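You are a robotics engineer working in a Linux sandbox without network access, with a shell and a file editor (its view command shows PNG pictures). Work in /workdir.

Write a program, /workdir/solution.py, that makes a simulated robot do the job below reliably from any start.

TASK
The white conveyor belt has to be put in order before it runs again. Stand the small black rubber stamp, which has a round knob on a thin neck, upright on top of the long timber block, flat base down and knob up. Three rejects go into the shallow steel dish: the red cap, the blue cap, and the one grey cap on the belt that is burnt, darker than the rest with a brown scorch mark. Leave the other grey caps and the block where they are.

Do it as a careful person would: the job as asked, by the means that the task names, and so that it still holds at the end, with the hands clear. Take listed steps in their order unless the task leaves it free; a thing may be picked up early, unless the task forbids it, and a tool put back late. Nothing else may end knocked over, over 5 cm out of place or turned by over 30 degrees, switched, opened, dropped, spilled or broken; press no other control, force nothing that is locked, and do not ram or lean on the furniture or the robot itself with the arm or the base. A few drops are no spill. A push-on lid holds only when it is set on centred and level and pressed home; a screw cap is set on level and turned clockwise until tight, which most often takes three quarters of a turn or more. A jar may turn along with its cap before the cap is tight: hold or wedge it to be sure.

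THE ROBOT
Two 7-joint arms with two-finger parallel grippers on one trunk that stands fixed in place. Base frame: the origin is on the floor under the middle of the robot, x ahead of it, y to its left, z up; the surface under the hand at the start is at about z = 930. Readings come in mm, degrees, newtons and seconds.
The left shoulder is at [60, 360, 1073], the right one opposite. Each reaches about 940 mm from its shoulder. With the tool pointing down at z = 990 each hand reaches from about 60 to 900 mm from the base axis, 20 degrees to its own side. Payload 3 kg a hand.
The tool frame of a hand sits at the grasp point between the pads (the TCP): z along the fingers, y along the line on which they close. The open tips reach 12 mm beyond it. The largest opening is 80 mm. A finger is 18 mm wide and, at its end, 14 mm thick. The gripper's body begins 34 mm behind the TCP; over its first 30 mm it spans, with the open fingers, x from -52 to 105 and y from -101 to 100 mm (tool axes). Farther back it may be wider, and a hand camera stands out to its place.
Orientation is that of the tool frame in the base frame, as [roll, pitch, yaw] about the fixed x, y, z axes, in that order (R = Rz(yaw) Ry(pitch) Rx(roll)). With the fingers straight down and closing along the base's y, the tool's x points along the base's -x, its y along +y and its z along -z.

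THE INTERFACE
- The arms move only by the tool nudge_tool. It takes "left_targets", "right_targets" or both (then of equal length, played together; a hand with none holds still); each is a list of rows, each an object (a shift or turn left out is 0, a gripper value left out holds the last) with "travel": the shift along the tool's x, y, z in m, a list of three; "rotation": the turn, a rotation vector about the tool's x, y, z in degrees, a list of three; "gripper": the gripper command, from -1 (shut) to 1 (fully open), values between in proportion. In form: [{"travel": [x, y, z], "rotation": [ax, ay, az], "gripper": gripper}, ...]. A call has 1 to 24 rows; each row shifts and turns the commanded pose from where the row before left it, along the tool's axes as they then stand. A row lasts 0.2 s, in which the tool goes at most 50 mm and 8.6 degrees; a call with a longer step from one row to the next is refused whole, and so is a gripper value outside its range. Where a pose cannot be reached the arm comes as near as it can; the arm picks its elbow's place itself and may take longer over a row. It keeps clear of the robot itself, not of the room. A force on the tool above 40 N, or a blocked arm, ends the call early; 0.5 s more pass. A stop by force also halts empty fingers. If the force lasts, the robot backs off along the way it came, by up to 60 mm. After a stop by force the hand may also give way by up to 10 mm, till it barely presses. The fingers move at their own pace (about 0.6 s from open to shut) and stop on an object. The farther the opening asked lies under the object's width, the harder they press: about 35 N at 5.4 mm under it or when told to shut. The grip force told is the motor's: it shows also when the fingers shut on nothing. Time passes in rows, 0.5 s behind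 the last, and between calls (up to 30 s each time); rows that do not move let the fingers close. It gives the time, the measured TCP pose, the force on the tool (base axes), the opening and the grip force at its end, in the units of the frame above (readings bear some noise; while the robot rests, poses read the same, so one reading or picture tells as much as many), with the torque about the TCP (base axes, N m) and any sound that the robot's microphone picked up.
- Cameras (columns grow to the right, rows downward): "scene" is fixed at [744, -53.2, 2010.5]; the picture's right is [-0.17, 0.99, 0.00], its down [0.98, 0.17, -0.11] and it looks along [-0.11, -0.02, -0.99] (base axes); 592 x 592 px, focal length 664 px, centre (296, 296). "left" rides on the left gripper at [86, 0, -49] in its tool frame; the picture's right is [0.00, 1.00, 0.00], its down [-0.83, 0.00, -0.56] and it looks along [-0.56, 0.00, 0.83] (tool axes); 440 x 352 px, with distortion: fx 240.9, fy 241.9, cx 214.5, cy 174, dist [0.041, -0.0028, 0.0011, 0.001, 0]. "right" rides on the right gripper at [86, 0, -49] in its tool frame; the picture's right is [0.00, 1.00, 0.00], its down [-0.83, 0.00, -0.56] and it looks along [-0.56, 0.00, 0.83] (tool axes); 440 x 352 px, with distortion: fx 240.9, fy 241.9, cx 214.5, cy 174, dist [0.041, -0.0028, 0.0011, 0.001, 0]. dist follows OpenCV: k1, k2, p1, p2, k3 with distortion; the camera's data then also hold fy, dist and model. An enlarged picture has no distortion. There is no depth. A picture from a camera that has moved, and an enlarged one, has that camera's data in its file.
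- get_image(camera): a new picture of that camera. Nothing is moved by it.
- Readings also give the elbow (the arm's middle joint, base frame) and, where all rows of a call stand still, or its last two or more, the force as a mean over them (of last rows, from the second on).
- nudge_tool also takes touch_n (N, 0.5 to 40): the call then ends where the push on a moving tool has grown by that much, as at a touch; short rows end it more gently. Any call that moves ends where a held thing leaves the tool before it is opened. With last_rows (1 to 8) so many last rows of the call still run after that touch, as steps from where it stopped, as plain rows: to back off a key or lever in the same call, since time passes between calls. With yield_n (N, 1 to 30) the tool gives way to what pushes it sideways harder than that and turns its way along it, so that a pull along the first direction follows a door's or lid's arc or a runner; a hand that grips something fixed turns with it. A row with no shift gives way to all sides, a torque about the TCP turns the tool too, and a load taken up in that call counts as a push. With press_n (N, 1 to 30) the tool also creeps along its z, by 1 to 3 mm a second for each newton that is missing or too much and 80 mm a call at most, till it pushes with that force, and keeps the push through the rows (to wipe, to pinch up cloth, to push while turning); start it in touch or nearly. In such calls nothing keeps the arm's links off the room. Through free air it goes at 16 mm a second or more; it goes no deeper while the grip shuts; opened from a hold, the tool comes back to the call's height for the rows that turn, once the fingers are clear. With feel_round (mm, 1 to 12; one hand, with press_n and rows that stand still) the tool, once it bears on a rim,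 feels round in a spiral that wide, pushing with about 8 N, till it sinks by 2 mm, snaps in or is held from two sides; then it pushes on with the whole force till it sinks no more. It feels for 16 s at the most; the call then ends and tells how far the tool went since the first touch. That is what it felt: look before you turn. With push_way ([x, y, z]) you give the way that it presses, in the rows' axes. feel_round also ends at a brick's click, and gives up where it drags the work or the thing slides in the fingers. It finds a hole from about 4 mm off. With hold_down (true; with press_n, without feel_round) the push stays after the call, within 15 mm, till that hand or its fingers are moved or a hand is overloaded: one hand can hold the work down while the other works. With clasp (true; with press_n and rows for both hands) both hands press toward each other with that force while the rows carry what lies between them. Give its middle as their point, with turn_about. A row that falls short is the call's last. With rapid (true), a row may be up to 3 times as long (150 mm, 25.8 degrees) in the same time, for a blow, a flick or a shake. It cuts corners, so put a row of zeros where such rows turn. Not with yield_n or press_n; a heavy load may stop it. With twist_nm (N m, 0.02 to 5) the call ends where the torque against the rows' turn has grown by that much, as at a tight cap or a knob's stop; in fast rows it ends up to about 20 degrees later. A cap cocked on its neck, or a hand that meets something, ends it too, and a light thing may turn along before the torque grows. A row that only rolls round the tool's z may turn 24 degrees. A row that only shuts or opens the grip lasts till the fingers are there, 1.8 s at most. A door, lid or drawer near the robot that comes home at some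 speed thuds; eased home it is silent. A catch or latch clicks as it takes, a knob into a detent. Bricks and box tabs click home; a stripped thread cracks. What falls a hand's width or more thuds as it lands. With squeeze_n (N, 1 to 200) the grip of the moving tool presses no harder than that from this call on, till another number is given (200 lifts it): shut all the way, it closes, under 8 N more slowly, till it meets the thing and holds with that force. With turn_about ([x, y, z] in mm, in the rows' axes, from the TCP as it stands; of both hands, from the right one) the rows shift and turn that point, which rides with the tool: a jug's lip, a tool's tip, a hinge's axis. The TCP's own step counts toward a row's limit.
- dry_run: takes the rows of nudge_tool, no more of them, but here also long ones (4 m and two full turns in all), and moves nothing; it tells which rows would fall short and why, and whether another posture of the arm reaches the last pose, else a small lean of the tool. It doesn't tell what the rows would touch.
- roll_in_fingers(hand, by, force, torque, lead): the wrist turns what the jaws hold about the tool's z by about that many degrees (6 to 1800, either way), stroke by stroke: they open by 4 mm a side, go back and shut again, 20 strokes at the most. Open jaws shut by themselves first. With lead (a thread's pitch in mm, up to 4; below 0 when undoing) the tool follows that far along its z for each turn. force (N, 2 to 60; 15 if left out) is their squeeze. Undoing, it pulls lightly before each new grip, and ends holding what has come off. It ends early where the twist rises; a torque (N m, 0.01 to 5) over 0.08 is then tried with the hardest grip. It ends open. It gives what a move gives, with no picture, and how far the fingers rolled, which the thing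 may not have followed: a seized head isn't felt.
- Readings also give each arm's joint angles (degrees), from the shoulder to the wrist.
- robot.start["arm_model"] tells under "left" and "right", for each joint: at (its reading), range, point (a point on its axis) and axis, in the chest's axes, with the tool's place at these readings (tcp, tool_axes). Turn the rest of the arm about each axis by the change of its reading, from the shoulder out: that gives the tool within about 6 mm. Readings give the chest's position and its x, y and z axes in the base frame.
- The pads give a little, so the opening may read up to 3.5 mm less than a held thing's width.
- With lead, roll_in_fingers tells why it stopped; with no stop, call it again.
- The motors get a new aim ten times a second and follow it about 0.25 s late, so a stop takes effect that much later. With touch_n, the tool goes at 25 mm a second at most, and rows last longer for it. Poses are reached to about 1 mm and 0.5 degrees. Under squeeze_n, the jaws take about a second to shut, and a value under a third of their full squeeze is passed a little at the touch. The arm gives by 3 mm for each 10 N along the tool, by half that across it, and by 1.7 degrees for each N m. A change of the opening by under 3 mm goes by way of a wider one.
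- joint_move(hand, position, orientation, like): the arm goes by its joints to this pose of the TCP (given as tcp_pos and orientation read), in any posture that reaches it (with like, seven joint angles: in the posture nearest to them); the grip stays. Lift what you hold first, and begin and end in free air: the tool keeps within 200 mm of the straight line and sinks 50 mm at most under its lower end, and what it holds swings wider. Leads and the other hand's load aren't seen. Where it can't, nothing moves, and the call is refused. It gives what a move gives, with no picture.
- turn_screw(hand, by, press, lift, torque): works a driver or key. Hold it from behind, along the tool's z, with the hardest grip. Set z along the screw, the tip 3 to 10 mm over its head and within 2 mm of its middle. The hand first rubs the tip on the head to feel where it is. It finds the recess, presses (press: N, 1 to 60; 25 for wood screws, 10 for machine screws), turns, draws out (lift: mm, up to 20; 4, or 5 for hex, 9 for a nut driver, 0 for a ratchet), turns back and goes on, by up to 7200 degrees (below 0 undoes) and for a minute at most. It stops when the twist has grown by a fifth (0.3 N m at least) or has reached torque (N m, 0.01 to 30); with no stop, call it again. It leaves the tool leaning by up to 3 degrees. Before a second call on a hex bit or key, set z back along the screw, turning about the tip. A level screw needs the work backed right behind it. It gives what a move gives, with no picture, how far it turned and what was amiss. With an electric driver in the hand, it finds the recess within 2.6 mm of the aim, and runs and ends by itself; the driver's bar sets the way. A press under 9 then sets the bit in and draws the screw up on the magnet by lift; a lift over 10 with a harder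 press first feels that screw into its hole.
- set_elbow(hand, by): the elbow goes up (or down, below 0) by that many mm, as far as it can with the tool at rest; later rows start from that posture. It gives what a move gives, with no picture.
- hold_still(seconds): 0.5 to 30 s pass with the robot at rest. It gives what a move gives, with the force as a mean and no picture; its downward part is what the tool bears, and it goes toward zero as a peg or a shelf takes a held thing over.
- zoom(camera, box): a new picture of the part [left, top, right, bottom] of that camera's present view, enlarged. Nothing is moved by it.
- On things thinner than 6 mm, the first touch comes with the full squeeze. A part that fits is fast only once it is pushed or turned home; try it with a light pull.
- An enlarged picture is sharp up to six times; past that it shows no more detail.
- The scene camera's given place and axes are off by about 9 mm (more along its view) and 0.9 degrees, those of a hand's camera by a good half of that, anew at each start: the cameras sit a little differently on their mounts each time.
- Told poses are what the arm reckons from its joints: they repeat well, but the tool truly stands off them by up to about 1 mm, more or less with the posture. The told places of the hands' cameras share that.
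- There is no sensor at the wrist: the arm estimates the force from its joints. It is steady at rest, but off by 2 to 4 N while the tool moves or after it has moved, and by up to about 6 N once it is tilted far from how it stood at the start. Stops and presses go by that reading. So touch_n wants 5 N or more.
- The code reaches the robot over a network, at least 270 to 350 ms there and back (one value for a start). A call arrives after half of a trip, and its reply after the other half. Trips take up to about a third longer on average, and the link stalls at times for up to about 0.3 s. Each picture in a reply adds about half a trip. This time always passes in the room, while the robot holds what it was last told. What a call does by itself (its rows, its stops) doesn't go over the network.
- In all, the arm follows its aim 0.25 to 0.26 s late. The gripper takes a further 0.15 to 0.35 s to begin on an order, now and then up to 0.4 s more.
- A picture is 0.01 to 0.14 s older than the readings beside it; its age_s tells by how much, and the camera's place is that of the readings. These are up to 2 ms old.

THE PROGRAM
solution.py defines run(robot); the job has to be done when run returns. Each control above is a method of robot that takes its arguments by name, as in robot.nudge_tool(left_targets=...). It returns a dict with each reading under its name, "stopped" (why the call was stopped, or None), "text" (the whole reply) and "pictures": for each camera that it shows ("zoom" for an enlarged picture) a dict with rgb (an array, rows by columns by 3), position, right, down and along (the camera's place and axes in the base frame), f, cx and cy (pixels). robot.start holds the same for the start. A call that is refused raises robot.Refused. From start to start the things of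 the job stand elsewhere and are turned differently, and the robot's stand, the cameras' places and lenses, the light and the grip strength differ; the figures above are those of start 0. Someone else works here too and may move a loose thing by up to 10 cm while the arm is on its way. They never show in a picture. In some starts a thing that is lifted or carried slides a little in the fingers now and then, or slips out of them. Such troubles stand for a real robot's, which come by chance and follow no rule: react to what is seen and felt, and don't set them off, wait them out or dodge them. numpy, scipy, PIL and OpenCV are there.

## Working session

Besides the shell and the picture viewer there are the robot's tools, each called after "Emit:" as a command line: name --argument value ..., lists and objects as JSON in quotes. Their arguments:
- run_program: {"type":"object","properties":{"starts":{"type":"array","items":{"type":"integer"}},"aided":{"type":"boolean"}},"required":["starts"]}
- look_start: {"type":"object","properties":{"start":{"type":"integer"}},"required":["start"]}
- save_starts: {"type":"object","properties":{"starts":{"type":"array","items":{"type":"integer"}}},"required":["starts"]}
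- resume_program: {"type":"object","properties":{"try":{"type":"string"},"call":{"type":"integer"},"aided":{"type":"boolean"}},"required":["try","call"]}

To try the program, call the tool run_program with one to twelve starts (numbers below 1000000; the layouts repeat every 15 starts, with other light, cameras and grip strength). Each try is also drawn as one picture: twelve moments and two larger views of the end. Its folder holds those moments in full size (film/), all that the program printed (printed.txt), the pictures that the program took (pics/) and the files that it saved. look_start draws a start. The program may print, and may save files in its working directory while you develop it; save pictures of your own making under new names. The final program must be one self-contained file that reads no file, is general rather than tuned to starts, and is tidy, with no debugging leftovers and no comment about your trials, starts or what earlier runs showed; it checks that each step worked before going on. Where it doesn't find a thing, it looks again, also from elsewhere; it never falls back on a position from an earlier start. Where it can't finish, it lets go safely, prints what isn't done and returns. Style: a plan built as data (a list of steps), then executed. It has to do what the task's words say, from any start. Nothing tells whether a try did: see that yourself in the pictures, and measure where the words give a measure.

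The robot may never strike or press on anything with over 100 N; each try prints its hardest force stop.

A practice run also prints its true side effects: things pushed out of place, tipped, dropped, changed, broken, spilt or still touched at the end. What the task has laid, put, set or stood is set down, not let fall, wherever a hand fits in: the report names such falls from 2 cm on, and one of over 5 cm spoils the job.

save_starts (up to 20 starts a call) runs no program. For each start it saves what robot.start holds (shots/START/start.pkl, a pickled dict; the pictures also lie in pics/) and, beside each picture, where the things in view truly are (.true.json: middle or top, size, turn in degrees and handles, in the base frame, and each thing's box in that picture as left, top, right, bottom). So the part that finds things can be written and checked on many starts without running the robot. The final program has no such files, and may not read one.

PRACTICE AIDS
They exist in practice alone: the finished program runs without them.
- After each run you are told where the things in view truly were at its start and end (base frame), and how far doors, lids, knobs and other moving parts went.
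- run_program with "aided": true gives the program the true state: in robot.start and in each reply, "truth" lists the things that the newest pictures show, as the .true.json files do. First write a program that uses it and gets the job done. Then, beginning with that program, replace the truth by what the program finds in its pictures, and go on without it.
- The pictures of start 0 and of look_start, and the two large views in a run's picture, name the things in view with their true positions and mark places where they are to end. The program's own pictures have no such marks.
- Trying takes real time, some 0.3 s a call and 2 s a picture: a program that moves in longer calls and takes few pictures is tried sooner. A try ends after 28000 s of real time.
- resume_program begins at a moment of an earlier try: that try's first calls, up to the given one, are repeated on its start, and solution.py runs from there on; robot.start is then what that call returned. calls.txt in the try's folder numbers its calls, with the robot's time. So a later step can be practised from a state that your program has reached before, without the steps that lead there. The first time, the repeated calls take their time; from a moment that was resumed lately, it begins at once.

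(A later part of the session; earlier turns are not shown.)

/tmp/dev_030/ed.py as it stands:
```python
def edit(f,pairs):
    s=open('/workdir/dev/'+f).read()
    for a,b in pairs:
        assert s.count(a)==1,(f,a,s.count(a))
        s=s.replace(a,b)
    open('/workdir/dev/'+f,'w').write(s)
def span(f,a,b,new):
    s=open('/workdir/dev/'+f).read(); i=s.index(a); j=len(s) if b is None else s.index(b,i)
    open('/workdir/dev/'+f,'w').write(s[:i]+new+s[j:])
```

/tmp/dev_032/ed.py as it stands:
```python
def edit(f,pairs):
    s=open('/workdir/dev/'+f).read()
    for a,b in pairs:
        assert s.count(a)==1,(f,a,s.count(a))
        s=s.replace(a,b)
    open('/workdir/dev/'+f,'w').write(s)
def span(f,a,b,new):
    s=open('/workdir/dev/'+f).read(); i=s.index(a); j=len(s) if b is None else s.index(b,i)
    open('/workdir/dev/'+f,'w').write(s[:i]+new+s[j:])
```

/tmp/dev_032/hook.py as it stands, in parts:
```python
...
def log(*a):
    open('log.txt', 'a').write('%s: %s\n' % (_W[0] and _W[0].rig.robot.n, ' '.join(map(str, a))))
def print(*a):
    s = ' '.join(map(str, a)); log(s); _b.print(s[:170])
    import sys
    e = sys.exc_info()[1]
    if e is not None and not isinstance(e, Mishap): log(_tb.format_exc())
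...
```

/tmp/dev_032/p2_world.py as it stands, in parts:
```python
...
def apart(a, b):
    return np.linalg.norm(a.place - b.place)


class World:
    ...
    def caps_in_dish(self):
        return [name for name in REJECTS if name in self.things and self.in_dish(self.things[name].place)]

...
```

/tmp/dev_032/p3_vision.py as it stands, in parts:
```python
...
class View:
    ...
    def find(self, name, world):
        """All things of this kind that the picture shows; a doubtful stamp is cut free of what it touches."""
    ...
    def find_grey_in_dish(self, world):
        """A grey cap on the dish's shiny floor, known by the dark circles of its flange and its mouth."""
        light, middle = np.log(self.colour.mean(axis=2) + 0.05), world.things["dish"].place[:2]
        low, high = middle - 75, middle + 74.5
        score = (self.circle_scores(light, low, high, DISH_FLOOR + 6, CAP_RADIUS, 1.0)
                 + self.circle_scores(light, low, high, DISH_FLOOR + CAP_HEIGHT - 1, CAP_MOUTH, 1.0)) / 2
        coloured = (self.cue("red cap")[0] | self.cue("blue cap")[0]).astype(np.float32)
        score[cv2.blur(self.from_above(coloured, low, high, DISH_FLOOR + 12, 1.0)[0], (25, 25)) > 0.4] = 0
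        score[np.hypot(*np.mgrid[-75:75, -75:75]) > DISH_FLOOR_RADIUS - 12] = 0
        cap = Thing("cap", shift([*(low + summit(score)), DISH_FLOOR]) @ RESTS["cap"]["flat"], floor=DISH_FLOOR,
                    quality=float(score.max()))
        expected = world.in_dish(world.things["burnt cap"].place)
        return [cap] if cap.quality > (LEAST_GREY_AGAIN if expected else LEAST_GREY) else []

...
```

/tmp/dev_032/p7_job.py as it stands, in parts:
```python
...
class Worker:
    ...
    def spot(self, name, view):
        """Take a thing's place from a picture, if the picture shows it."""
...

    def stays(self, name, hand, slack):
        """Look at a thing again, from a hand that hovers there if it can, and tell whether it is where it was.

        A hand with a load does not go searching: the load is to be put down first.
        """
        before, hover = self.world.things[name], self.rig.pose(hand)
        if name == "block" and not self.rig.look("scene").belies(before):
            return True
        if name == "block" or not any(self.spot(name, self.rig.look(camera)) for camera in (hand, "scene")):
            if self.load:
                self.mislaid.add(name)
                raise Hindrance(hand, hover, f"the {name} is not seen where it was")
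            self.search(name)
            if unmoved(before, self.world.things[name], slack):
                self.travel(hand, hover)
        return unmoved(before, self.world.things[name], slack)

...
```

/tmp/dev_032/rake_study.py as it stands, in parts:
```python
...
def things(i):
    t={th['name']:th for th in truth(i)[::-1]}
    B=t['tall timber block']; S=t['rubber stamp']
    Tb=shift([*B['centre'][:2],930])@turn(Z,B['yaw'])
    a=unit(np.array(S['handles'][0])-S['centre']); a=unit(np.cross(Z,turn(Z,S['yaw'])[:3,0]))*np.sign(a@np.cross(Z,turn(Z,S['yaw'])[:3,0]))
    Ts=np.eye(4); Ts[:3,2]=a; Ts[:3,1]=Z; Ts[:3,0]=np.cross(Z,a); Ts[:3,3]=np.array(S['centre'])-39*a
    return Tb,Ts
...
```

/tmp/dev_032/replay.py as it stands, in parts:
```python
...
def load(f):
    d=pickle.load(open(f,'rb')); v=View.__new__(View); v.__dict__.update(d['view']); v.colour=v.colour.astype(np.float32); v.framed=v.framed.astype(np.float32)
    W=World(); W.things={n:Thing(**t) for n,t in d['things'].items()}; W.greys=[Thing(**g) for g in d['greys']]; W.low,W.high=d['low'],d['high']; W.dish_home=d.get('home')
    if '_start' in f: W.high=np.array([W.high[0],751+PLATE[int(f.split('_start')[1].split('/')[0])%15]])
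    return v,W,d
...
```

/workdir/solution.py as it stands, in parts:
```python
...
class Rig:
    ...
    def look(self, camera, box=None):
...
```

View /tmp/d.png

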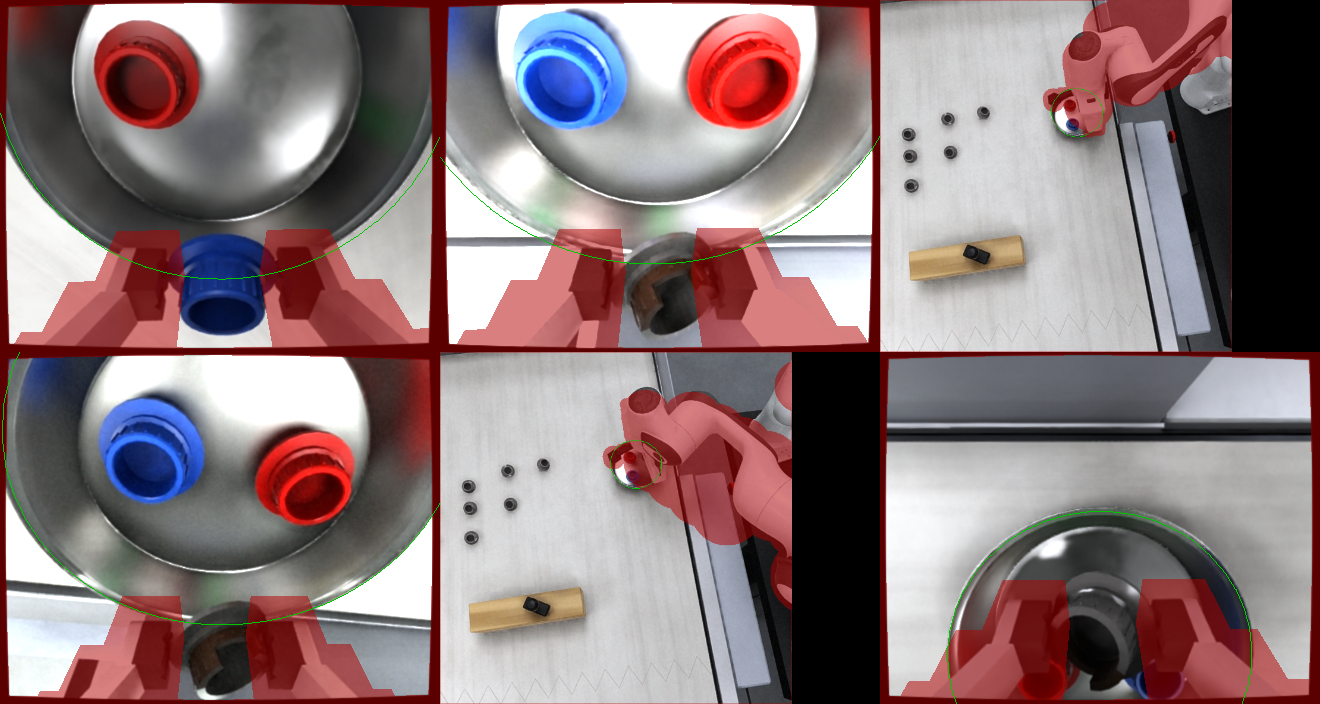

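```bash
cd /workdir/dev; cat > /tmp/a.py <<'E'
from replay import *
import p3_vision,re,os
for f in sorted(glob.glob('/workdir/runs/0[23]*/log.txt')):
    if f.split('/')[-2]<'026': continue
    L=open(f).read().split('\n')
    for i,l in enumerate(L):
        m=re.match(r'(\d+):\s+spot dish (left|right) -',l)
        if not m: continue
        g=os.path.dirname(f)+f'/view{int(m.group(1)):03d}.pkl'
        if not os.path.exists(g): continue
        v,W,d=load(g)
        w=[(n,[round(apart(c,W.things[n]),1) for c in v.find(n,W)[:1]]) for n in W.caps_in_dish() if n!='burnt cap']
        nxt=[x for x in L[i+1:] if 'spot dish' in x and not x.endswith('-')][:1]
        print(f.split('/')[-2],l,W.things['dish'].place,w,nxt)
E
./py /tmp/a.py; cat p2_world.py | sed -n 1,141p
```

```text
026_start159 109:   spot dish left - [ 539.5 -227.7  930. ] [('red cap', [np.float64(1.1)])] ['125:   spot dish left [ 542 -231  930] flat 0.80 yaw 0']
026_start161 125:   spot dish left - [537.6 -67.4 930. ] [('red cap', [np.float64(0.5)])] ['126:   spot dish scene [538 -67 930] flat 0.75 yaw 0']
027_start165 114:   spot dish right - [ 471.1 -367.6  930. ] [] ['131:   spot dish right [ 472 -366  930] flat 0.82 yaw 0']
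027_start176 108:   spot dish left - [539.  -70.4 930. ] [('red cap', [np.float64(0.8)])] ['128:   spot dish left [539 -69 930] flat 0.83 yaw 0']
030_start189 134:   spot dish right - [ 539.2 -228.4  930. ] [('red cap', [np.float64(4.2)]), ('blue cap', [np.float64(2.6)])] ['154:   spot dish left [ 542 -231  930] flat 0.86 yaw 0']
031_start205 387:   spot dish right - [ 619.9 -227.4  930. ] [('red cap', [np.float64(1.4)]), ('blue cap', [np.float64(2.2)])] ['403:   spot dish right [ 621 -226  930] flat 0.87 yaw 0']
032_start249 153:   spot dish right - [ 539.5 -229.5  930. ] [('red cap', [np.float64(3.7)]), ('blue cap', [np.float64(4.0)])] ['173:   spot dish left [ 543 -231  930] flat 0.79 yaw 0']
032_start249 200:   spot dish left - [ 542.6 -231.   930. ] [('red cap', [np.float64(3.0)]), ('blue cap', [np.float64(4.3)])] ['216:   spot dish left [ 543 -231  930] flat 0.78 yaw 0']
from p1_geometry import *


# ---------------------------------------------------------------- the things on the belt

def bevelled(low, high, bevel):
    return np.vstack([corners(np.add(low, bevel * (1 - axis)), np.subtract(high, bevel * (1 - axis)))
                      for axis in np.eye(3)])


BLOCK_BOX = (BLOCK_SIZE * [-0.5, -0.5, 0], BLOCK_SIZE * [0.5, 0.5, 1])
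BASE_BOX = (STAMP_BASE * [-0.5, -0.5, 0], STAMP_BASE * [0.5, 0.5, 1])
STAMP_RINGS = [ring(radius, z, 16) for z, radius in STAMP_PROFILE]

# Each shape is a list of convex parts, given by their corner points.
SHAPES = {
    "block": [bevelled(*BLOCK_BOX, 1.5)],
    "stamp": [bevelled(BASE_BOX[0] + 4 * Z, BASE_BOX[1], 2.0), corners((-29, -13, 0), (29, 13, 4)),
              np.vstack(STAMP_RINGS[:2]), np.vstack(STAMP_RINGS[1:])],
    "cap": [np.vstack([ring(19.1, -5.0), ring(19.1, -3.0)]), np.vstack([ring(14.5, -3.0), ring(13.0, 11.0)])],
    "dish": [np.vstack([ring(radius, z, int(0.6 * radius)) for z, radius in DISH_PROFILE])],
}

# The ways in which a shape can rest on a level surface.
RESTS = {
    "block": {"flat": np.eye(4)},
    "stamp": {"lying": shift([0, 27, 15]) @ turn(X, 90),
              "standing": np.eye(4),
              "propped": shift([-33, 0, 31]) @ turn(Y, 106)},
    "cap": {"flat": shift(11.3 * Z)},
    "dish": {"flat": np.eye(4)},
}


def stamp_distance(points):
    heights, radii = np.array(STAMP_PROFILE).T
    aside = np.hypot(points[..., 0], points[..., 1]) - np.interp(points[..., 2], heights, radii)
    section = np.stack([aside, points[..., 2]], axis=-1)
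    return np.minimum(box_distance(points, *BASE_BOX), box_distance(section, (-99, heights[0]), (0, heights[-1])))


def cap_distance(points):
    section = np.stack([np.hypot(points[..., 0], points[..., 1]), points[..., 2]], axis=-1)
    return np.minimum(box_distance(section, (-99, -12), (CAP_RADIUS, 0)), box_distance(section, (-99, 0), (15, 13)))


def dish_distance(points):
    section = np.stack([np.hypot(points[..., 0], points[..., 1]) - DISH_FLOOR_RADIUS, points[..., 2]], axis=-1)
    wall = np.array([DISH_RADIUS - DISH_FLOOR_RADIUS, DISH_HEIGHT])
    share = np.clip(section @ wall / (wall @ wall), 0, 1)
    return np.linalg.norm(section - share[..., None] * wall, axis=-1) - 2


DISTANCES = {"block": lambda points: box_distance(points, *BLOCK_BOX), "stamp": stamp_distance,
             "cap": cap_distance, "dish": dish_distance}
SPREAD = {"block": (145.0, 90.0), "stamp": (85.0, 80.0), "cap": (20.0, 15.0), "dish": (76.0, 42.0)}
HEEDED = 60.0
REJECTS = ("red cap", "blue cap", "burnt cap")


def shape_of(name):
    return name.split()[-1]


@dataclass
class Thing:
    shape: str
    pose: np.ndarray
    rest: str = "flat"
    floor: float = BELT_Z
    quality: float = 0.0
    outline: np.ndarray = None

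    @property
    def place(self):
        return self.pose[:3, 3]

    def distance(self, points):
        return DISTANCES[self.shape]((points - self.place) @ self.pose[:3, :3])


def apart(a, b):
    return np.linalg.norm(a.place - b.place)


class World:
    """What is known of the belt and of the things on it."""

    def __init__(self):
        self.things = {}
        self.greys = []
        self.dish_home = None
        self.low, self.high = np.array([300.0, -900.0]), np.array([1400.0, 600.0])

    def inside(self, places):
        """How far places lie within the belt's edges."""
        x, y = places[..., 0], places[..., 1]
        return np.min([x - self.low[0], self.high[0] - x, y - self.low[1], self.high[1] - y], axis=0)

    def in_dish(self, place):
        dish = self.things.get("dish")
        return dish is not None and np.linalg.norm((place - dish.place)[:2]) < DISH_FLOOR_RADIUS

    def caps_in_dish(self):
        return [name for name in REJECTS if name in self.things and self.in_dish(self.things[name].place)]

    def hidden(self, points, eyes, margin=2.0):
        """Whether the block stands between each point and its eye."""
        points, eyes = np.broadcast_arrays(points, eyes)
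        if "block" not in self.things:
            return np.zeros(len(points), bool)
        way = points[:, None] + unit(eyes - points)[:, None] * np.arange(4 * margin, 300, 5)[:, None]
        return self.things["block"].distance(way).min(axis=1) < margin

    def clearance(self, spheres, skip=(), floor_slack=0.0, guard=GUARD_HEIGHT):
        """The least gap between each set of spheres (..., n, 4) and all that stands about.

        Whatever lies beyond the belt's edges counts as a guard of the given height. The gap to the
        belt itself is told as floor_slack wider than it is.
        """
        (x, y, z, radii), inside = spheres.reshape(-1, 4).T, self.inside(spheres).ravel()
        least = np.minimum(z - BELT_Z + floor_slack, np.maximum(inside, z - BELT_Z - guard)) - radii
        for thing in [thing for name, thing in self.things.items() if name not in skip] + self.greys:
            (width, height), place = SPREAD[thing.shape], thing.place
            near = np.flatnonzero(np.abs(y - place[1]) - radii < width + HEEDED)
            beyond = np.maximum(np.abs(x[near] - place[0]) - width, z[near] - place[2] - height)
            near = near[beyond - radii[near] < HEEDED]
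            gaps = thing.distance(np.column_stack([x[near], y[near], z[near]])) - radii[near]
            least[near] = np.minimum(least[near], gaps)
        return least.reshape(spheres.shape[:-1]).min(axis=-1)

    def guard_distance(self, spheres):
        """The least gap from each set of spheres to the bar over the left end, and to the plate beyond the rail."""
        near, left, top = self.low[0], self.high[1], BELT_Z + GUARD_HEIGHT
        guards = (((near - 50, left, BELT_Z), (np.inf, left + 35, top)),
                  ((near - 10, -np.inf, BELT_Z), (near, left - RAIL_LENGTH, top)))
        return np.min([box_distance(spheres[..., :3], *guard) - spheres[..., 3] for guard in guards], axis=(0, -1))

    def arm_room(self, links):
        """The clearance of an arm's links, which may pass low over the rail along the belt's near edge."""
        return np.minimum(self.clearance(links, guard=RAIL_HEIGHT), self.guard_distance(links))
```

```bash
cd /workdir/dev; cat > /tmp/e.py <<'E'
from ed import *
edit('p7_job.py',[
('''    def stays(self, name, hand, slack):''','''    def shows(self, name, view):
        """Whether a picture shows a thing. A dish too near to be seen whole is known by a cap lying in it as before."""
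        world = self.world
        caps = [cap for cap in world.caps_in_dish() if name == "dish" and cap != "burnt cap"]
        return self.spot(name, view) or any(apart(seen, world.things[cap]) < 8
                                            for cap in caps for seen in view.find(cap, world)[:1])

    def stays(self, name, hand, slack):'''),
('''not any(self.spot(name, self.rig.look(camera)) for camera in (hand, "scene")):''','''not any(self.shows(name, self.rig.look(camera)) for camera in (hand, "scene")):''')])
E
./py /tmp/e.py; awk 'length>120 {print FILENAME": "FNR}' p[0-9]_*.py; python3 build.py; cat build.py; sed -n 1,330p /workdir/solution.py
```

```text
2041 lines
import re,sys,glob
parts=sorted(glob.glob('/workdir/dev/p[0-9]_*.py'))
text=''.join(re.sub(r'^from p\d_\w+ import \*\n','',open(p).read()) for p in parts)
if len(sys.argv)>1: text+='\n\n'+open(sys.argv[1]).read()
open('/workdir/solution.py','w').write(text); compile(text,'s','exec'); print(len(text.splitlines()),'lines')
"""Tidy the conveyor: stand the stamp on the block and put the three reject caps into the dish.

Lengths are in mm and poses are 4x4 matrices in the base frame, unless a name says otherwise.
"""
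import warnings
from contextlib import suppress
from dataclasses import dataclass, replace
from itertools import chain, islice, product

import cv2
import numpy as np
from scipy.optimize import least_squares
from scipy.spatial.transform import Rotation

HANDS = ("left", "right")
X, Y, Z = np.eye(3)

BELT_Z = 930.0
GUARD_HEIGHT, RAIL_HEIGHT, RAIL_LENGTH = 135.0, 30.0, 745.0
BLOCK_SIZE = np.array([280.0, 70.0, 90.0])
BLOCK_TOP = BELT_Z + BLOCK_SIZE[2]
CAP_RADIUS, CAP_MOUTH, CAP_HEIGHT = 19.5, 10.5, 23.0
DISH_RADIUS, DISH_HEIGHT, DISH_FLARE = 74.0, 42.0, 17.0
DISH_PROFILE = ((0.0, 45.0), (11.0, 66.0), (26.0, 70.0), (42.0, 75.0))
DISH_FLOOR_RADIUS, DISH_FLOOR = 63.5, BELT_Z + 15.0
STAMP_BASE = np.array([62.0, 30.0, 20.0])
STAMP_PROFILE = ((20.0, 8.5), (36.0, 7.0), (58.0, 15.0), (70.5, 14.7), (78.0, 9.0))
KNOB_HEIGHT = 63.0
FULL_OPENING = 80.0


# ---------------------------------------------------------------- geometry

def unit(v):
    v = np.asarray(v, float)
    return v / np.linalg.norm(v, axis=-1, keepdims=True)


def shift(v):
    v = np.asarray(v, float)
    pose = np.tile(np.eye(4), v.shape[:-1] + (1, 1))
    pose[..., :3, 3] = v
    return pose


def turn(axis, degrees):
    vector = np.radians(np.asarray(degrees, float))[..., None] * unit(axis)
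    pose = np.tile(np.eye(4), vector.shape[:-1] + (1, 1))
    matrices = Rotation.from_rotvec(vector.reshape(-1, 3)).as_matrix()
    pose[..., :3, :3] = matrices.reshape(vector.shape[:-1] + (3, 3))
    return pose


def apply(pose, points):
    """Points (n, 3) carried by one pose or by a stack of poses."""
    return points @ np.swapaxes(pose[..., :3, :3], -1, -2) + pose[..., None, :3, 3]


def rotation_vector(matrix):
    return Rotation.from_matrix(matrix[..., :3, :3]).as_rotvec(degrees=True)


def bearing(v):
    return np.degrees(np.arctan2(v[..., 1], v[..., 0]))


def gap(a, b):
    """Distance and angle between two poses."""
    return np.linalg.norm(a[:3, 3] - b[:3, 3]), np.linalg.norm(rotation_vector(a[:3, :3].T @ b[:3, :3]))


def twist(pose):
    """A pose's turn about the vertical, once it has toppled back to level by the shortest way."""
    return np.degrees(np.arctan2(pose[1, 0] - pose[0, 1], pose[0, 0] + pose[1, 1]))


def partway(a, b, shares):
    """Poses at these shares of the straight way from a to b."""
    poses = shift(a[:3, 3] + np.outer(shares, b[:3, 3] - a[:3, 3]))
    spin = rotation_vector(a[:3, :3].T @ b[:3, :3])
    poses[:, :3, :3] = a[:3, :3] @ Rotation.from_rotvec(np.outer(shares, spin), degrees=True).as_matrix()
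    return poses


def between(a, b, step_mm, step_degrees):
    """Poses, a step apart, on the straight way from a (left out) to b."""
    distance, angle = gap(a, b)
    count = max(1, int(np.ceil(max(distance / step_mm, angle / step_degrees))))
    return partway(a, b, np.arange(1, count + 1) / count)


def grid(*values):
    """All combinations of the values, one array for each."""
    return [a.ravel() for a in np.meshgrid(*[np.asarray(v, float) for v in values], indexing="ij")]


def corners(low, high):
    return np.array(list(product(*zip(low, high))), float)


def box_skin(low, high, step):
    """Points spread over the faces of a box."""
    axes = [np.linspace(a, b, int(np.ceil((b - a) / step)) + 1) for a, b in zip(low, high)]
    points = np.column_stack(grid(*axes))
    return points[(np.isclose(points, low) | np.isclose(points, high)).any(axis=1)]


def ring(radius, z, count=24):
    angle = np.arange(count) * 2 * np.pi / count
    return np.column_stack([radius * np.cos(angle), radius * np.sin(angle), np.full(count, z)])


def balls(points, radius=0.0):
    points = np.asarray(points, float)
    return np.column_stack([points, np.broadcast_to(radius, len(points))])


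def carry(pose, spheres):
    """Spheres (n, 4) carried by one pose or by a stack of poses."""
    centres = apply(pose, spheres[:, :3])
    return np.concatenate([centres, np.broadcast_to(spheres[:, 3:], centres.shape[:-1] + (1,))], axis=-1)


def lowest(spheres):
    return (spheres[..., 2] - spheres[..., 3]).min(axis=-1)


def box_distance(points, low, high):
    over = np.maximum(np.asarray(low) - points, points - np.asarray(high))
    return np.linalg.norm(np.maximum(over, 0), axis=-1) + np.minimum(over.max(axis=-1), 0)


# ---------------------------------------------------------------- the robot's body

DOWN = turn(X, 180)
HAND_BOXES = (((-14, -96, -104), (14, 96, -40), 6.0),
              ((-50, -15, -78), (-20, 15, -45), 2.0),
              ((30, -3, -95), (70, 3, -78), 4.0),
              ((-22, -85, -142), (22, 92, -118), 8.0))
HAND_BALLS = np.vstack([balls(box_skin(low, high, 15), radius) for low, high, radius in HAND_BOXES]
                       + [balls([[94, -4, -66], [94, 4, -66]], 19.0), balls(ring(38, -116, 12), 7.0),
                          balls([[0, 0, z] for z in (-150, -180, -210, -230)], 46.0)])
WRIST_BALL = balls([[0, 0, -210]], 110.0)


def finger_boxes(opening):
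    half = opening / 2
    boxes = [((-9, half, -8), (9, half + 14, 12)), ((-10, half + 7, -21), (10, half + 21, -8)),
             ((-10, half + 12, -34), (10, half + 26, -21))]
    return boxes + [((x0, -y1, z0), (x1, -y0, z1)) for (x0, y0, z0), (x1, y1, z1) in boxes]


def finger_balls(opening):
    return balls(np.vstack([box_skin(low, high, 10) for low, high in finger_boxes(opening)]))


class Arm:
    """Kinematics of one arm, from the model that the robot tells."""

    def __init__(self, hand, start):
        model = start["arm_model"][hand]
        chest = shift(start["chest position"])
        chest[:3, :3] = np.array(start["chest axes"]).T
        self.side = 1.0 if hand == "left" else -1.0
        self.home = np.array(model["at"])
        self.low, self.high = np.array(model["range"]).T
        self.points = apply(chest, np.array(model["point"]))
        self.axes = unit(np.array(model["axis"]) @ chest[:3, :3].T)
        tool = shift(model["tcp"])
        tool[:3, :3] = Rotation.from_matrix(np.array(model["tool_axes"]).T).as_matrix()
        self.tool = chest @ tool
        self.shoulder, wrist = self.points[1], self.points[5]
        self.upper_arm, self.forearm = np.linalg.norm(self.points[3] - [self.shoulder, wrist], axis=1)
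        seen_from_tool = apply(np.linalg.inv(self.tool), wrist[None])[0]
        self.wrist_aside, self.wrist_behind = np.hypot(*seen_from_tool[:2]), -seen_from_tool[2]

    def forward(self, joints):
        """Tool poses, and the joints' points and axes, for a stack of joint angles."""
        frame = np.tile(np.eye(4), (len(joints), 1, 1))
        points, axes = [], []
        for point, axis, angle in zip(self.points, self.axes, (joints - self.home).T):
            points.append(frame[:, :3, :3] @ point + frame[:, :3, 3])
            axes.append(frame[:, :3, :3] @ axis)
            step = turn(axis, angle)
            step[:, :3, 3] = point - step[:, :3, :3] @ point
            frame = frame @ step
        return frame @ self.tool, np.stack(points, 1), np.stack(axes, 1)

    def stretch(self, poses):
        """The shortest way from the shoulder to the wrist that these tool poses allow."""
        fingers = poses[..., :3, 2]
        way = poses[..., :3, 3] - self.wrist_behind * fingers - self.shoulder
        return way - self.wrist_aside * unit(np.cross(fingers, np.cross(way, fingers)) + 1e-9)

    def slack(self, poses):
        """How much farther the arm could stretch than these tool poses ask."""
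        return self.upper_arm + self.forearm - np.linalg.norm(self.stretch(poses), axis=-1)

    def elbow(self, poses):
        """About where the raised elbow stands when the arm stretches out to these tool poses."""
        way = self.stretch(poses)
        length = np.linalg.norm(way, axis=-1, keepdims=True)
        along = (length ** 2 + self.upper_arm ** 2 - self.forearm ** 2) / (2 * length)
        rise = np.sqrt(np.maximum(self.upper_arm ** 2 - along ** 2, 0))
        return self.shoulder + along * unit(way) + rise * unit(np.cross(way, np.cross(Z, way)))

    def wrist_freedom(self, poses):
        """About how many degrees the last joint has left when the arm stretches out to these tool poses."""
        roll = self.side * bearing(apply(np.linalg.inv(poses), self.shoulder[None])[..., 0, :])
        return (self.high[6] - self.low[6]) / 2 - np.abs((roll - (self.low[6] + self.high[6]) / 2 + 180) % 360 - 180)

    def seed(self, poses):
        """An elbow-up posture that faces each pose, with the last joint turned its way."""
        away = poses[:, :3, 3] - self.shoulder
        joints = np.tile([0.0, 25, 0, 85, 0, 65, 0], (len(poses), 1))
        joints[:, 0] = bearing(away) * np.sign(self.axes[0, 2])
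        tools, _, axes = self.forward(joints)
        wanted = poses[:, :3, 0] + np.cross(np.cross(poses[:, :3, 2], tools[:, :3, 2]), poses[:, :3, 0])
        spin = np.degrees(np.arctan2((np.cross(tools[:, :3, 0], wanted) * axes[:, 6]).sum(1),
                                     (tools[:, :3, 0] * wanted).sum(1)))
        middle = (self.low[6] + self.high[6]) / 2
        joints[:, 6] = (spin - middle + 180) % 360 - 180 + middle
        return joints

    def solve(self, poses, joints=None, rounds=60):
        """Joint angles for a stack of poses, and which of them are reached."""
        joints = self.seed(poses) if joints is None else np.array(np.broadcast_to(joints, (len(poses), 7)))
        lever = 200.0
        for _ in range(rounds):
            tools, points, axes = self.forward(joints)
            spin = rotation_vector(poses[:, :3, :3] @ np.swapaxes(tools[:, :3, :3], 1, 2))
            error = np.hstack([poses[:, :3, 3] - tools[:, :3, 3], lever * np.radians(spin)])
            size = np.linalg.norm(error, axis=1)
            if size.max(initial=0) < 0.05:
                break
            rows = np.concatenate([np.cross(axes, tools[:, None, :3, 3] - points), lever * axes], axis=2)
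            damping = (4.0 + 12.0 * size)[:, None, None] * np.eye(6)
            step = rows @ np.linalg.solve(np.swapaxes(rows, 1, 2) @ rows + damping, error[..., None])
            joints = np.clip(joints + np.clip(np.degrees(step[..., 0]), -20, 20), self.low + 2, self.high - 2)
        return joints, size < 0.5

    def freedom(self, joints):
        """Degrees left before the first joint meets its stop."""
        return np.minimum(joints - self.low, self.high - joints).min(axis=-1)

    def link_balls(self, joints):
        """Spheres that cover the arm from the shoulder to the wrist."""
        _, points, axes = self.forward(joints)
        shoulder, upper, elbow, wrist = points[:, 1], points[:, 2], points[:, 3], points[:, 5]
        along = axes[:, 4] * np.sign(((wrist - elbow) * axes[:, 4]).sum(1, keepdims=True))
        parts = [(shoulder + (upper - shoulder) * share, 66) for share in (0.0, 0.25, 0.5, 0.75, 1.0)]
        parts += [(elbow + axes[:, 3] * aside, 66) for aside in (-45, 45)]
        parts += [(wrist - along * back, 60) for back in (260, 320, 380)]
        parts += [(wrist - along * back + axes[:, 5] * aside, 64)
                  for back in (0, 65, 130, 195) for aside in (-60, 0, 60)]
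        return np.stack([balls(centres, radius) for centres, radius in parts], axis=1)


# ---------------------------------------------------------------- the things on the belt

def bevelled(low, high, bevel):
    return np.vstack([corners(np.add(low, bevel * (1 - axis)), np.subtract(high, bevel * (1 - axis)))
                      for axis in np.eye(3)])


BLOCK_BOX = (BLOCK_SIZE * [-0.5, -0.5, 0], BLOCK_SIZE * [0.5, 0.5, 1])
BASE_BOX = (STAMP_BASE * [-0.5, -0.5, 0], STAMP_BASE * [0.5, 0.5, 1])
STAMP_RINGS = [ring(radius, z, 16) for z, radius in STAMP_PROFILE]

# Each shape is a list of convex parts, given by their corner points.
SHAPES = {
    "block": [bevelled(*BLOCK_BOX, 1.5)],
    "stamp": [bevelled(BASE_BOX[0] + 4 * Z, BASE_BOX[1], 2.0), corners((-29, -13, 0), (29, 13, 4)),
              np.vstack(STAMP_RINGS[:2]), np.vstack(STAMP_RINGS[1:])],
    "cap": [np.vstack([ring(19.1, -5.0), ring(19.1, -3.0)]), np.vstack([ring(14.5, -3.0), ring(13.0, 11.0)])],
    "dish": [np.vstack([ring(radius, z, int(0.6 * radius)) for z, radius in DISH_PROFILE])],
}

# The ways in which a shape can rest on a level surface.
RESTS = {
    "block": {"flat": np.eye(4)},
    "stamp": {"lying": shift([0, 27, 15]) @ turn(X, 90),
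              "standing": np.eye(4),
              "propped": shift([-33, 0, 31]) @ turn(Y, 106)},
    "cap": {"flat": shift(11.3 * Z)},
    "dish": {"flat": np.eye(4)},
}


def stamp_distance(points):
    heights, radii = np.array(STAMP_PROFILE).T
    aside = np.hypot(points[..., 0], points[..., 1]) - np.interp(points[..., 2], heights, radii)
    section = np.stack([aside, points[..., 2]], axis=-1)
    return np.minimum(box_distance(points, *BASE_BOX), box_distance(section, (-99, heights[0]), (0, heights[-1])))


def cap_distance(points):
    section = np.stack([np.hypot(points[..., 0], points[..., 1]), points[..., 2]], axis=-1)
    return np.minimum(box_distance(section, (-99, -12), (CAP_RADIUS, 0)), box_distance(section, (-99, 0), (15, 13)))


def dish_distance(points):
    section = np.stack([np.hypot(points[..., 0], points[..., 1]) - DISH_FLOOR_RADIUS, points[..., 2]], axis=-1)
    wall = np.array([DISH_RADIUS - DISH_FLOOR_RADIUS, DISH_HEIGHT])
    share = np.clip(section @ wall / (wall @ wall), 0, 1)
    return np.linalg.norm(section - share[..., None] * wall, axis=-1) - 2


DISTANCES = {"block": lambda points: box_distance(points, *BLOCK_BOX), "stamp": stamp_distance,
             "cap": cap_distance, "dish": dish_distance}
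SPREAD = {"block": (145.0, 90.0), "stamp": (85.0, 80.0), "cap": (20.0, 15.0), "dish": (76.0, 42.0)}
HEEDED = 60.0
REJECTS = ("red cap", "blue cap", "burnt cap")


def shape_of(name):
    return name.split()[-1]


@dataclass
class Thing:
    shape: str
    pose: np.ndarray
    rest: str = "flat"
    floor: float = BELT_Z
    quality: float = 0.0
    outline: np.ndarray = None

    @property
    def place(self):
```

```bash
cd /workdir/dev; cat p3_vision.py | sed -n 1,265p; sed -n 340,400p p3_vision.py
```

```text
from p2_world import *


# ---------------------------------------------------------------- seeing

MOUNT_DOUBT = {"scene": np.array([9, 9, 14, 0.9, 0.9, 0.9]), "left": np.array([5, 5, 5, 0.5, 0.5, 0.5]),
               "right": np.array([5, 5, 5, 0.5, 0.5, 0.5])}
LEAST_GREY, LEAST_GREY_AGAIN, LEAST_DISH, LEAST_DISH_AGAIN = 0.55, 0.45, 0.33, 0.16
LEAST_QUALITY, DOUBTFUL_STAMP = {"block": 0.4, "stamp": 0.71, "cap": 0.5}, 0.5
DARKNESSES = {"stamp": (1.0, 0.7, 0.48), "grey cap": (1.0, 0.8)}
SEAM_WIDTH, LABEL_WIDTH = 7.0, 18.0
BLOB_AREAS = {"block": (4000, 90000), "stamp": (900, 9000), "cap": (450, 3600)}


def sample(image, pixels):
    pixels = pixels.astype(np.float32)
    return cv2.remap(image, pixels[..., 0], pixels[..., 1], cv2.INTER_LINEAR)


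def grown(mask, pixels):
    size = 2 * max(1, int(round(pixels))) + 1
    return cv2.dilate(mask.astype(np.uint8), cv2.getStructuringElement(cv2.MORPH_ELLIPSE, (size, size))) > 0


def closed(mask, pixels):
    return ~grown(~grown(mask, pixels), pixels)


def summit(score):
    """The row and column of a map's highest point, finer than its grid."""
    patch = np.pad(score, 3)
    row, column = np.unravel_index(score.argmax(), score.shape)
    weight = np.maximum(patch[row:row + 7, column:column + 7] - 0.9 * score.max(), 0) + 1e-9
    return [row, column] + np.array([weight.sum(axis=1), weight.sum(axis=0)]) @ np.arange(-3, 4) / weight.sum()


def hull_distance(corner_points, points):
    """Signed distance of plane points from the convex hull of the corner points."""
    hull = corner_points[cv2.convexHull(corner_points.astype(np.float32), returnPoints=False)[:, 0]]
    edges = np.roll(hull, -1, axis=0) - hull
    normals = np.column_stack([edges[:, 1], -edges[:, 0]]) / (np.linalg.norm(edges, axis=1, keepdims=True) + 1e-12)
    return (points @ normals.T - (hull * normals).sum(1)).max(axis=1)


class View:
    """One picture, free of distortion and balanced to the belt's white, with its camera."""

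    def __init__(self, camera, picture, mount, robot_balls, finger_parts):
        self.camera = camera
        self.robot_balls, self.finger_parts = robot_balls, finger_parts
        self.told = shift(picture["position"])
        axes = np.column_stack([picture["right"], picture["down"], picture["along"]])
        self.told[:3, :3] = Rotation.from_matrix(axes).as_matrix()
        self.focal = np.array([picture["f"], picture.get("fy", picture["f"])], float)
        self.centre = np.array([picture["cx"], picture["cy"]]) - 0.5
        self.rgb = np.asarray(picture["rgb"], np.float32)
        self.framed = np.ones(self.rgb.shape[:2], np.float32)
        if picture.get("dist") is not None:
            lens = np.array([[self.focal[0], 0, self.centre[0]], [0, self.focal[1], self.centre[1]], [0, 0, 1]])
            self.rgb, self.framed = (cv2.undistort(image, lens, np.array(picture["dist"], float))
                                     for image in (self.rgb, self.framed))
        self.framed[[0, -1]] = self.framed[:, [0, -1]] = 0
        self.set_mount(mount)
        self.mask_robot()
        self.balance()

    def set_mount(self, mount):
        error = shift(mount[:3])
        error[:3, :3] = Rotation.from_rotvec(mount[3:], degrees=True).as_matrix()
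        self.pose = self.told @ error
        self.eye = self.pose[:3, 3]

    def local(self, points):
        return (points - self.eye) @ self.pose[:3, :3]

    def project(self, points):
        local = self.local(points)
        return local[..., :2] / np.maximum(local[..., 2:], 5.0) * self.focal + self.centre

    def scale(self, point):
        """Pixels for each mm at this point."""
        return self.focal[0] / max(self.local(point)[2], 20.0)

    def ground(self, pixels, z):
        """Where the pixels' rays meet the level z."""
        flat = (np.asarray(pixels, float) - self.centre) / self.focal
        rays = np.concatenate([flat, np.ones(flat.shape[:-1] + (1,))], axis=-1) @ self.pose[:3, :3].T
        return self.eye + rays * (z - self.eye[2]) / np.minimum(rays[..., 2:], -1e-3)

    def paint(self, parts):
        mask = np.zeros(self.framed.shape, np.uint8)
        for part in parts:
            pixels = np.clip(self.project(part), -5000, 5000)
            cv2.fillConvexPoly(mask, cv2.convexHull(np.round(pixels * 8).astype(np.int32)), 1, shift=3)
        return mask > 0

    def silhouette(self, thing):
        return self.paint([apply(thing.pose, part) for part in SHAPES[thing.shape]])

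    def mask_robot(self):
        covered = (self.paint(self.finger_parts) | (self.framed < 0.99)).astype(np.uint8)
        local = self.local(self.robot_balls[:, :3])
        ahead = local[:, 2] > self.robot_balls[:, 3] + 40
        radii = (self.robot_balls[ahead, 3] + 10) * self.focal[0] / local[ahead, 2]
        for pixel, radius in zip(self.project(self.robot_balls[ahead, :3]), radii):
            if np.abs(pixel).max() < 20000:
                cv2.circle(covered, (int(pixel[0]), int(pixel[1])), int(radius), 1, -1)
        self.free = covered == 0

    def balance(self):
        rows, columns = np.nonzero(self.free[::3, ::3])
        pixels = np.column_stack([columns, rows]) * 3
        places = self.ground(pixels, BELT_Z)
        ahead = (np.abs(places[:, 0] - 820) < 330) & (np.abs(places[:, 1] + 80) < 480)
        colours = self.rgb[::3, ::3][rows, columns]
        colours = colours[ahead] if ahead.sum() > 300 else colours
        pale = colours[colours.min(axis=1) >= np.percentile(colours.min(axis=1), 60)] if len(colours) else [[255] * 3]
        white = np.maximum(np.median(pale, axis=0), 20).astype(np.float32)
        self.colour = cv2.GaussianBlur(self.rgb, (0, 0), 0.6) / white

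    def cue(self, name, darkness=1.0):
        """The pixels that may belong to a kind of thing, and a map that rises across its edge."""
        red, green, blue = np.moveaxis(self.colour, 2, 0)
        light, chroma = self.colour.mean(axis=2), np.ptp(self.colour, axis=2)
        reddish = (red - np.maximum(green, blue)) / (red + 0.15)
        if name == "red cap":
            return reddish > 0.33, red - green
        if name == "blue cap":
            return (blue - red) / (blue + 0.15) > 0.3, blue - red
        if name == "block":
            warm = (red - blue) / (red + blue + 0.1)
            return (warm > 0.15) & (warm < 0.6) & (reddish < 0.3), red - blue
        if name == "stamp":
            return (self.colour.max(axis=2) < 0.36 * darkness) & (chroma < 0.1), -self.colour.max(axis=2)
        return (light < 0.6 * darkness) & (chroma < 0.16), -light

    def sees(self, points, world=None):
        """Which of the points lie in plain view; given the world, those behind its block do not."""
        free = sample(self.free.astype(np.float32), self.project(points)[None])[0] > 0.99
        free &= self.local(points)[:, 2] > 20
        return free if world is None else free & ~world.hidden(points, self.eye)

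    def masks(self, name, world, last):
        """Ways to cut a kind of thing out of the picture.

        A dark thing may merge with its shadow or with the belt's dark seam, so it is cut out at several shades, within
        the belt's edges, and round its last known place. Gaps are closed for the sake of the stamp's white label.
        """
        masks = [self.cue(name, darkness)[0] for darkness in DARKNESSES.get(name, [1.0])]
        if name in DARKNESSES:
            regions = [world.inside(self.ground(np.dstack(np.indices(self.free.shape)[::-1]), BELT_Z)) > SEAM_WIDTH]
            if last and self.sees(last.place[None])[0]:
                regions.append(grown(self.silhouette(last), 3 * self.scale(last.place)))
                masks += [mask & regions[-1] for mask in masks[:2]]
            span = LABEL_WIDTH / 2 * self.scale(self.ground(self.centre, BELT_Z)) if name == "stamp" else 1
            masks += [closed(masks[0] & region & self.free, span) for region in regions]
        return masks

    def blobs(self, name, z, masks):
        """The masks' patches that are of the right size for a kind of thing at the level z."""
        least, most = BLOB_AREAS[shape_of(name)]
        for mask in masks:
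            mask = cv2.morphologyEx((mask & self.free).astype(np.uint8), cv2.MORPH_CLOSE, np.ones((3, 3), np.uint8))
            for contour in cv2.findContours(mask, cv2.RETR_EXTERNAL, cv2.CHAIN_APPROX_NONE)[0]:
                if len(contour) < 14:
                    continue
                blob = cv2.drawContours(np.zeros_like(mask), [contour], 0, 1, -1) > 0
                middle = np.argwhere(blob).mean(axis=0)[::-1]
                place = self.ground(middle, z)
                if least < blob.sum() * unit(self.local(place))[2] / self.scale(place) ** 2 < most:
                    yield blob, middle

    def crossings(self, mask, steps, z, cover):
        """Short lines of pixels that run outward across a mask's border, without those where something covers it."""
        contour = np.vstack(cv2.findContours(mask.astype(np.uint8), cv2.RETR_EXTERNAL, cv2.CHAIN_APPROX_NONE)[0])
        contour = contour[np.linspace(0, len(contour) - 1, min(len(contour), 120)).astype(int)].astype(float)
        soft = cv2.GaussianBlur(mask.astype(np.float32), (0, 0), 1.5)
        outward = -np.dstack([sample(cv2.Sobel(soft, -1, *way), contour) for way in ((1, 0), (0, 1))])
        lines = contour + steps[:, None] * outward / (np.linalg.norm(outward, axis=2, keepdims=True) + 1e-6)
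        return lines[self.sees(self.ground(lines[:, -1], z), cover)]

    def outline(self, name, lines):
        """The rays of the points at which lines of pixels leave a thing."""
        fall = np.maximum(-np.diff(sample(self.cue(name)[1], lines), axis=1), 0)[..., None] ** 3 + 1e-12
        edge = (fall * (lines[:, 1:] + lines[:, :-1]) / 2).sum(axis=1) / fall.sum(axis=1)
        return (edge - self.centre) / self.focal

    def misfit(self, shape, pose, outline):
        """How far the edge points lie outside the shape's silhouette, in mm."""
        parts = [self.local(apply(pose, part)) for part in SHAPES[shape]]
        flat = [part[:, :2] / np.maximum(part[:, 2:], 5.0) for part in parts]
        return np.min([hull_distance(part, outline) for part in flat], axis=0) * parts[0][:, 2].mean()

    def fit(self, shape, outline, pose_of, guesses, rounds=25):
        """The pose, among those that pose_of makes from numbers, whose silhouette suits the outline."""
        def errors(numbers):
            return self.misfit(shape, pose_of(numbers), outline)

        guesses = sorted(guesses, key=lambda numbers: np.abs(errors(numbers)).mean())[:3]
        rough = [least_squares(errors, guess, loss="soft_l1", f_scale=3, max_nfev=rounds) for guess in guesses]
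        best = min(rough, key=lambda result: result.cost)
        return pose_of(least_squares(errors, best.x, loss="cauchy", max_nfev=rounds).x)

    def rate(self, name, thing, blob, cover):
        """How well a fitted thing explains a blob, from 0 to 1."""
        points, scale = apply(thing.pose, np.vstack(SHAPES[thing.shape])), self.scale(thing.place)
        model, margin = self.silhouette(thing), max(2 * scale, 2.0)
        if not (model & blob).any():
            return 0.0
        lines = self.crossings(model, np.array([-margin, margin + 1]), points[:, 2].mean(), cover)
        if len(lines) < 12:
            return 0.0
        crisp = (np.diff(sample(self.cue(name)[1], lines), axis=1) < -0.07).mean()
        snug = (np.abs(self.misfit(thing.shape, thing.pose, thing.outline)) < max(1.5, 0.8 / scale)).mean()
        filled = (model & self.free & grown(blob, margin)).sum() / (model & self.free).sum()
        spilt = (blob & ~grown(model, margin)).sum() / blob.sum()
        shown = self.sees(points, cover).mean()
        return float(filled * (1 - spilt) * (0.3 + 0.7 * crisp) * (0.5 + 0.5 * snug) * min(1.0, 0.15 + shown))

    def candidates(self, name, world, last):
        """The things fitted to all blobs on the belt that may be of this kind, the likeliest first."""
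        shape, block = shape_of(name), world.things.get("block")
        cover = None if name == "block" or block is None else world
        tall = {"block": 60.0, "stamp": 18.0, "cap": 11.0}[shape]
        turns = {"block": np.arange(0, 180, 20), "stamp": np.arange(0, 360, 20), "cap": [0]}[shape]
        found = []
        for blob, middle in self.blobs(name, BELT_Z + tall, self.masks(name, world, last)):
            levels = [BELT_Z]
            if cover and block.distance(self.ground(middle, BLOCK_TOP + tall)) < 50:
                levels.append(BLOCK_TOP)
            if world.in_dish(self.ground(middle, DISH_FLOOR + tall)):
                levels = [DISH_FLOOR]
            for level, (rest, resting) in product(levels, RESTS[shape].items()):
                place = self.ground(middle, level + tall + 12 * (rest == "standing"))
                lines = self.crossings(blob, np.linspace(-2.0, 3.5, 12), level + tall, cover)
                if len(lines) < 12 or world.inside(place) < -20 or unit(self.eye - place)[2] < 0.25:
                    continue
                outline = self.outline(name, lines)
                pose = self.fit(shape, outline, lambda v: shift([v[0], v[1], level]) @ turn(Z, sum(v[2:])) @ resting,
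                                [np.r_[place[:2], angle][:2 if shape == "cap" else 3] for angle in turns])
                thing = Thing(shape, pose, rest, level, outline=outline)
                foot = apply(pose @ np.linalg.inv(resting), Z[None])[0]
                if not cover or (block.distance(foot) < 3) == (level == BLOCK_TOP):
                    thing.quality = self.rate(name, thing, blob, cover)
                    found.append(thing)
        return sorted(found, key=lambda thing: -thing.quality)

    def find(self, name, world):
        """All things of this kind that the picture shows; a doubtful stamp is cut free of what it touches."""
        found, least, distinct = self.candidates(name, world, world.things.get(name)), LEAST_QUALITY[shape_of(name)], []
        if name == "stamp" and found and DOUBTFUL_STAMP < found[0].quality <= least:
            found = self.candidates(name, world, found[0])
        for thing in found:
            if thing.quality > least and all(apart(thing, other) > 25 for other in distinct):
                distinct.append(thing)
        return distinct

    def from_above(self, image, low, high, z, step):
        """The image as if seen from straight above at the level z; rows run along x, columns along y."""
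        xs, ys = np.arange(low[0], high[0], step), np.arange(low[1], high[1], step)
        points = np.column_stack(grid(xs, ys, [z])).reshape(len(xs), len(ys), 3)
        pixels = self.project(points)
        seen = (sample(self.free.astype(np.float32), pixels) > 0.99) & (self.local(points)[..., 2] > 20)
        return sample(image, pixels), seen

            off = view.misfit(thing.shape, poses[name], thing.outline)
            weight = np.sqrt((24 if name == "block" else 8) / len(off))
            parts.append(weight * np.sign(off) * softness * np.sqrt(np.log1p((off / softness) ** 2)))
        return np.concatenate(parts)

    numbers = np.r_[np.concatenate([mounts[camera] for camera in cameras]), np.zeros(len(doubt) - first)] / doubt
    for softness in (12.0, 3.0, 1.0):
        numbers = least_squares(errors, numbers, args=(softness,), max_nfev=8).x
    errors(numbers, 1.0)
    return unpack(numbers)


def belt_edges(views, world, step=3.0):
    """The belt's extent: walking out from the things, where the plain white ends."""
    low, high = np.array([200.0, -1000.0]), np.array([1500.0, 800.0])
    things = list(world.things.values()) + world.greys
    white = seen = 0.0
    for view in views:
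        plain = (view.colour.mean(axis=2) > 0.62) & (np.ptp(view.colour, axis=2) < 0.12)
        bare = ~grown(np.any([view.silhouette(thing) for thing in things], axis=0), 6)
        maps, visible = view.from_above(np.dstack([plain & bare, bare]).astype(np.float32), low, high, BELT_Z, step)
        white, seen = white + maps[..., 0] * visible, seen + maps[..., 1] * visible
    start = ((np.mean([thing.place[:2] for thing in things], axis=0) - low) / step).astype(int)
    edges = np.empty((2, 2))
    for axis, half in ((0, 160), (1, 90)):
        band = np.arange(max(start[1 - axis] - half, 0), min(start[1 - axis] + half, seen.shape[1 - axis]))
        count = seen.take(band, 1 - axis).sum(axis=1 - axis)
        share = white.take(band, 1 - axis).sum(axis=1 - axis) / np.maximum(count, 1)
        ends = np.flatnonzero((share < 0.25) & (count > 25))
        before, after = ends[ends < start[axis]], ends[ends > start[axis]]
        edges[:, axis] = before.max(initial=0), after.min(initial=len(share))
    return low + step * edges[0], low + step * edges[1]


def guard_bar(views, world, step=3.0):
    """The y at which the yellow bar across the belt's left end begins; where none is seen, that of the end itself."""
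    low, high, found = (world.low[0], 0.0), (world.low[0] + 400, world.high[1] + 30), []
    for view in views:
        red, green, blue = np.moveaxis(view.colour, 2, 0)
        yellow = ((green > 0.3) & (green > 0.7 * red) & (blue < 0.45 * green)).astype(np.float32)
        yellow, seen = view.from_above(yellow, low, high, BELT_Z + GUARD_HEIGHT - 15, step)
        found += list(low[1] + step * np.flatnonzero(step * (yellow * seen).sum(axis=0) > 80)[:1])
    return np.median(found) if found else world.high[1]


def grey_caps(views, world):
    """The grey caps on the belt that two pictures agree on or one shows well, the darkest first."""
    found = [(cap, view) for view in views for cap in view.find("grey cap", world)
             if world.inside(cap.place) > 25 and cap.floor == BELT_Z
             and all(thing.distance(cap.place[None])[0] > 12 for thing in world.things.values())]
    found.sort(key=lambda pair: pair[0].quality * unit(pair[0].place - pair[1].eye)[2])
    caps = []
    while found:
        alike = [np.linalg.norm(cap.place - found[0][0].place) < 25 for cap, _ in found]
        group = [pair for pair, same in zip(found, alike) if same]
        found = [pair for pair, same in zip(found, alike) if not same]
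        if sum(cap.quality for cap, _ in group) > 0.85:
            caps.append((np.median([view.shade(cap) for cap, view in group]), group[0][0]))
    return [cap for _, cap in sorted(caps, key=lambda pair: pair[0])]
```

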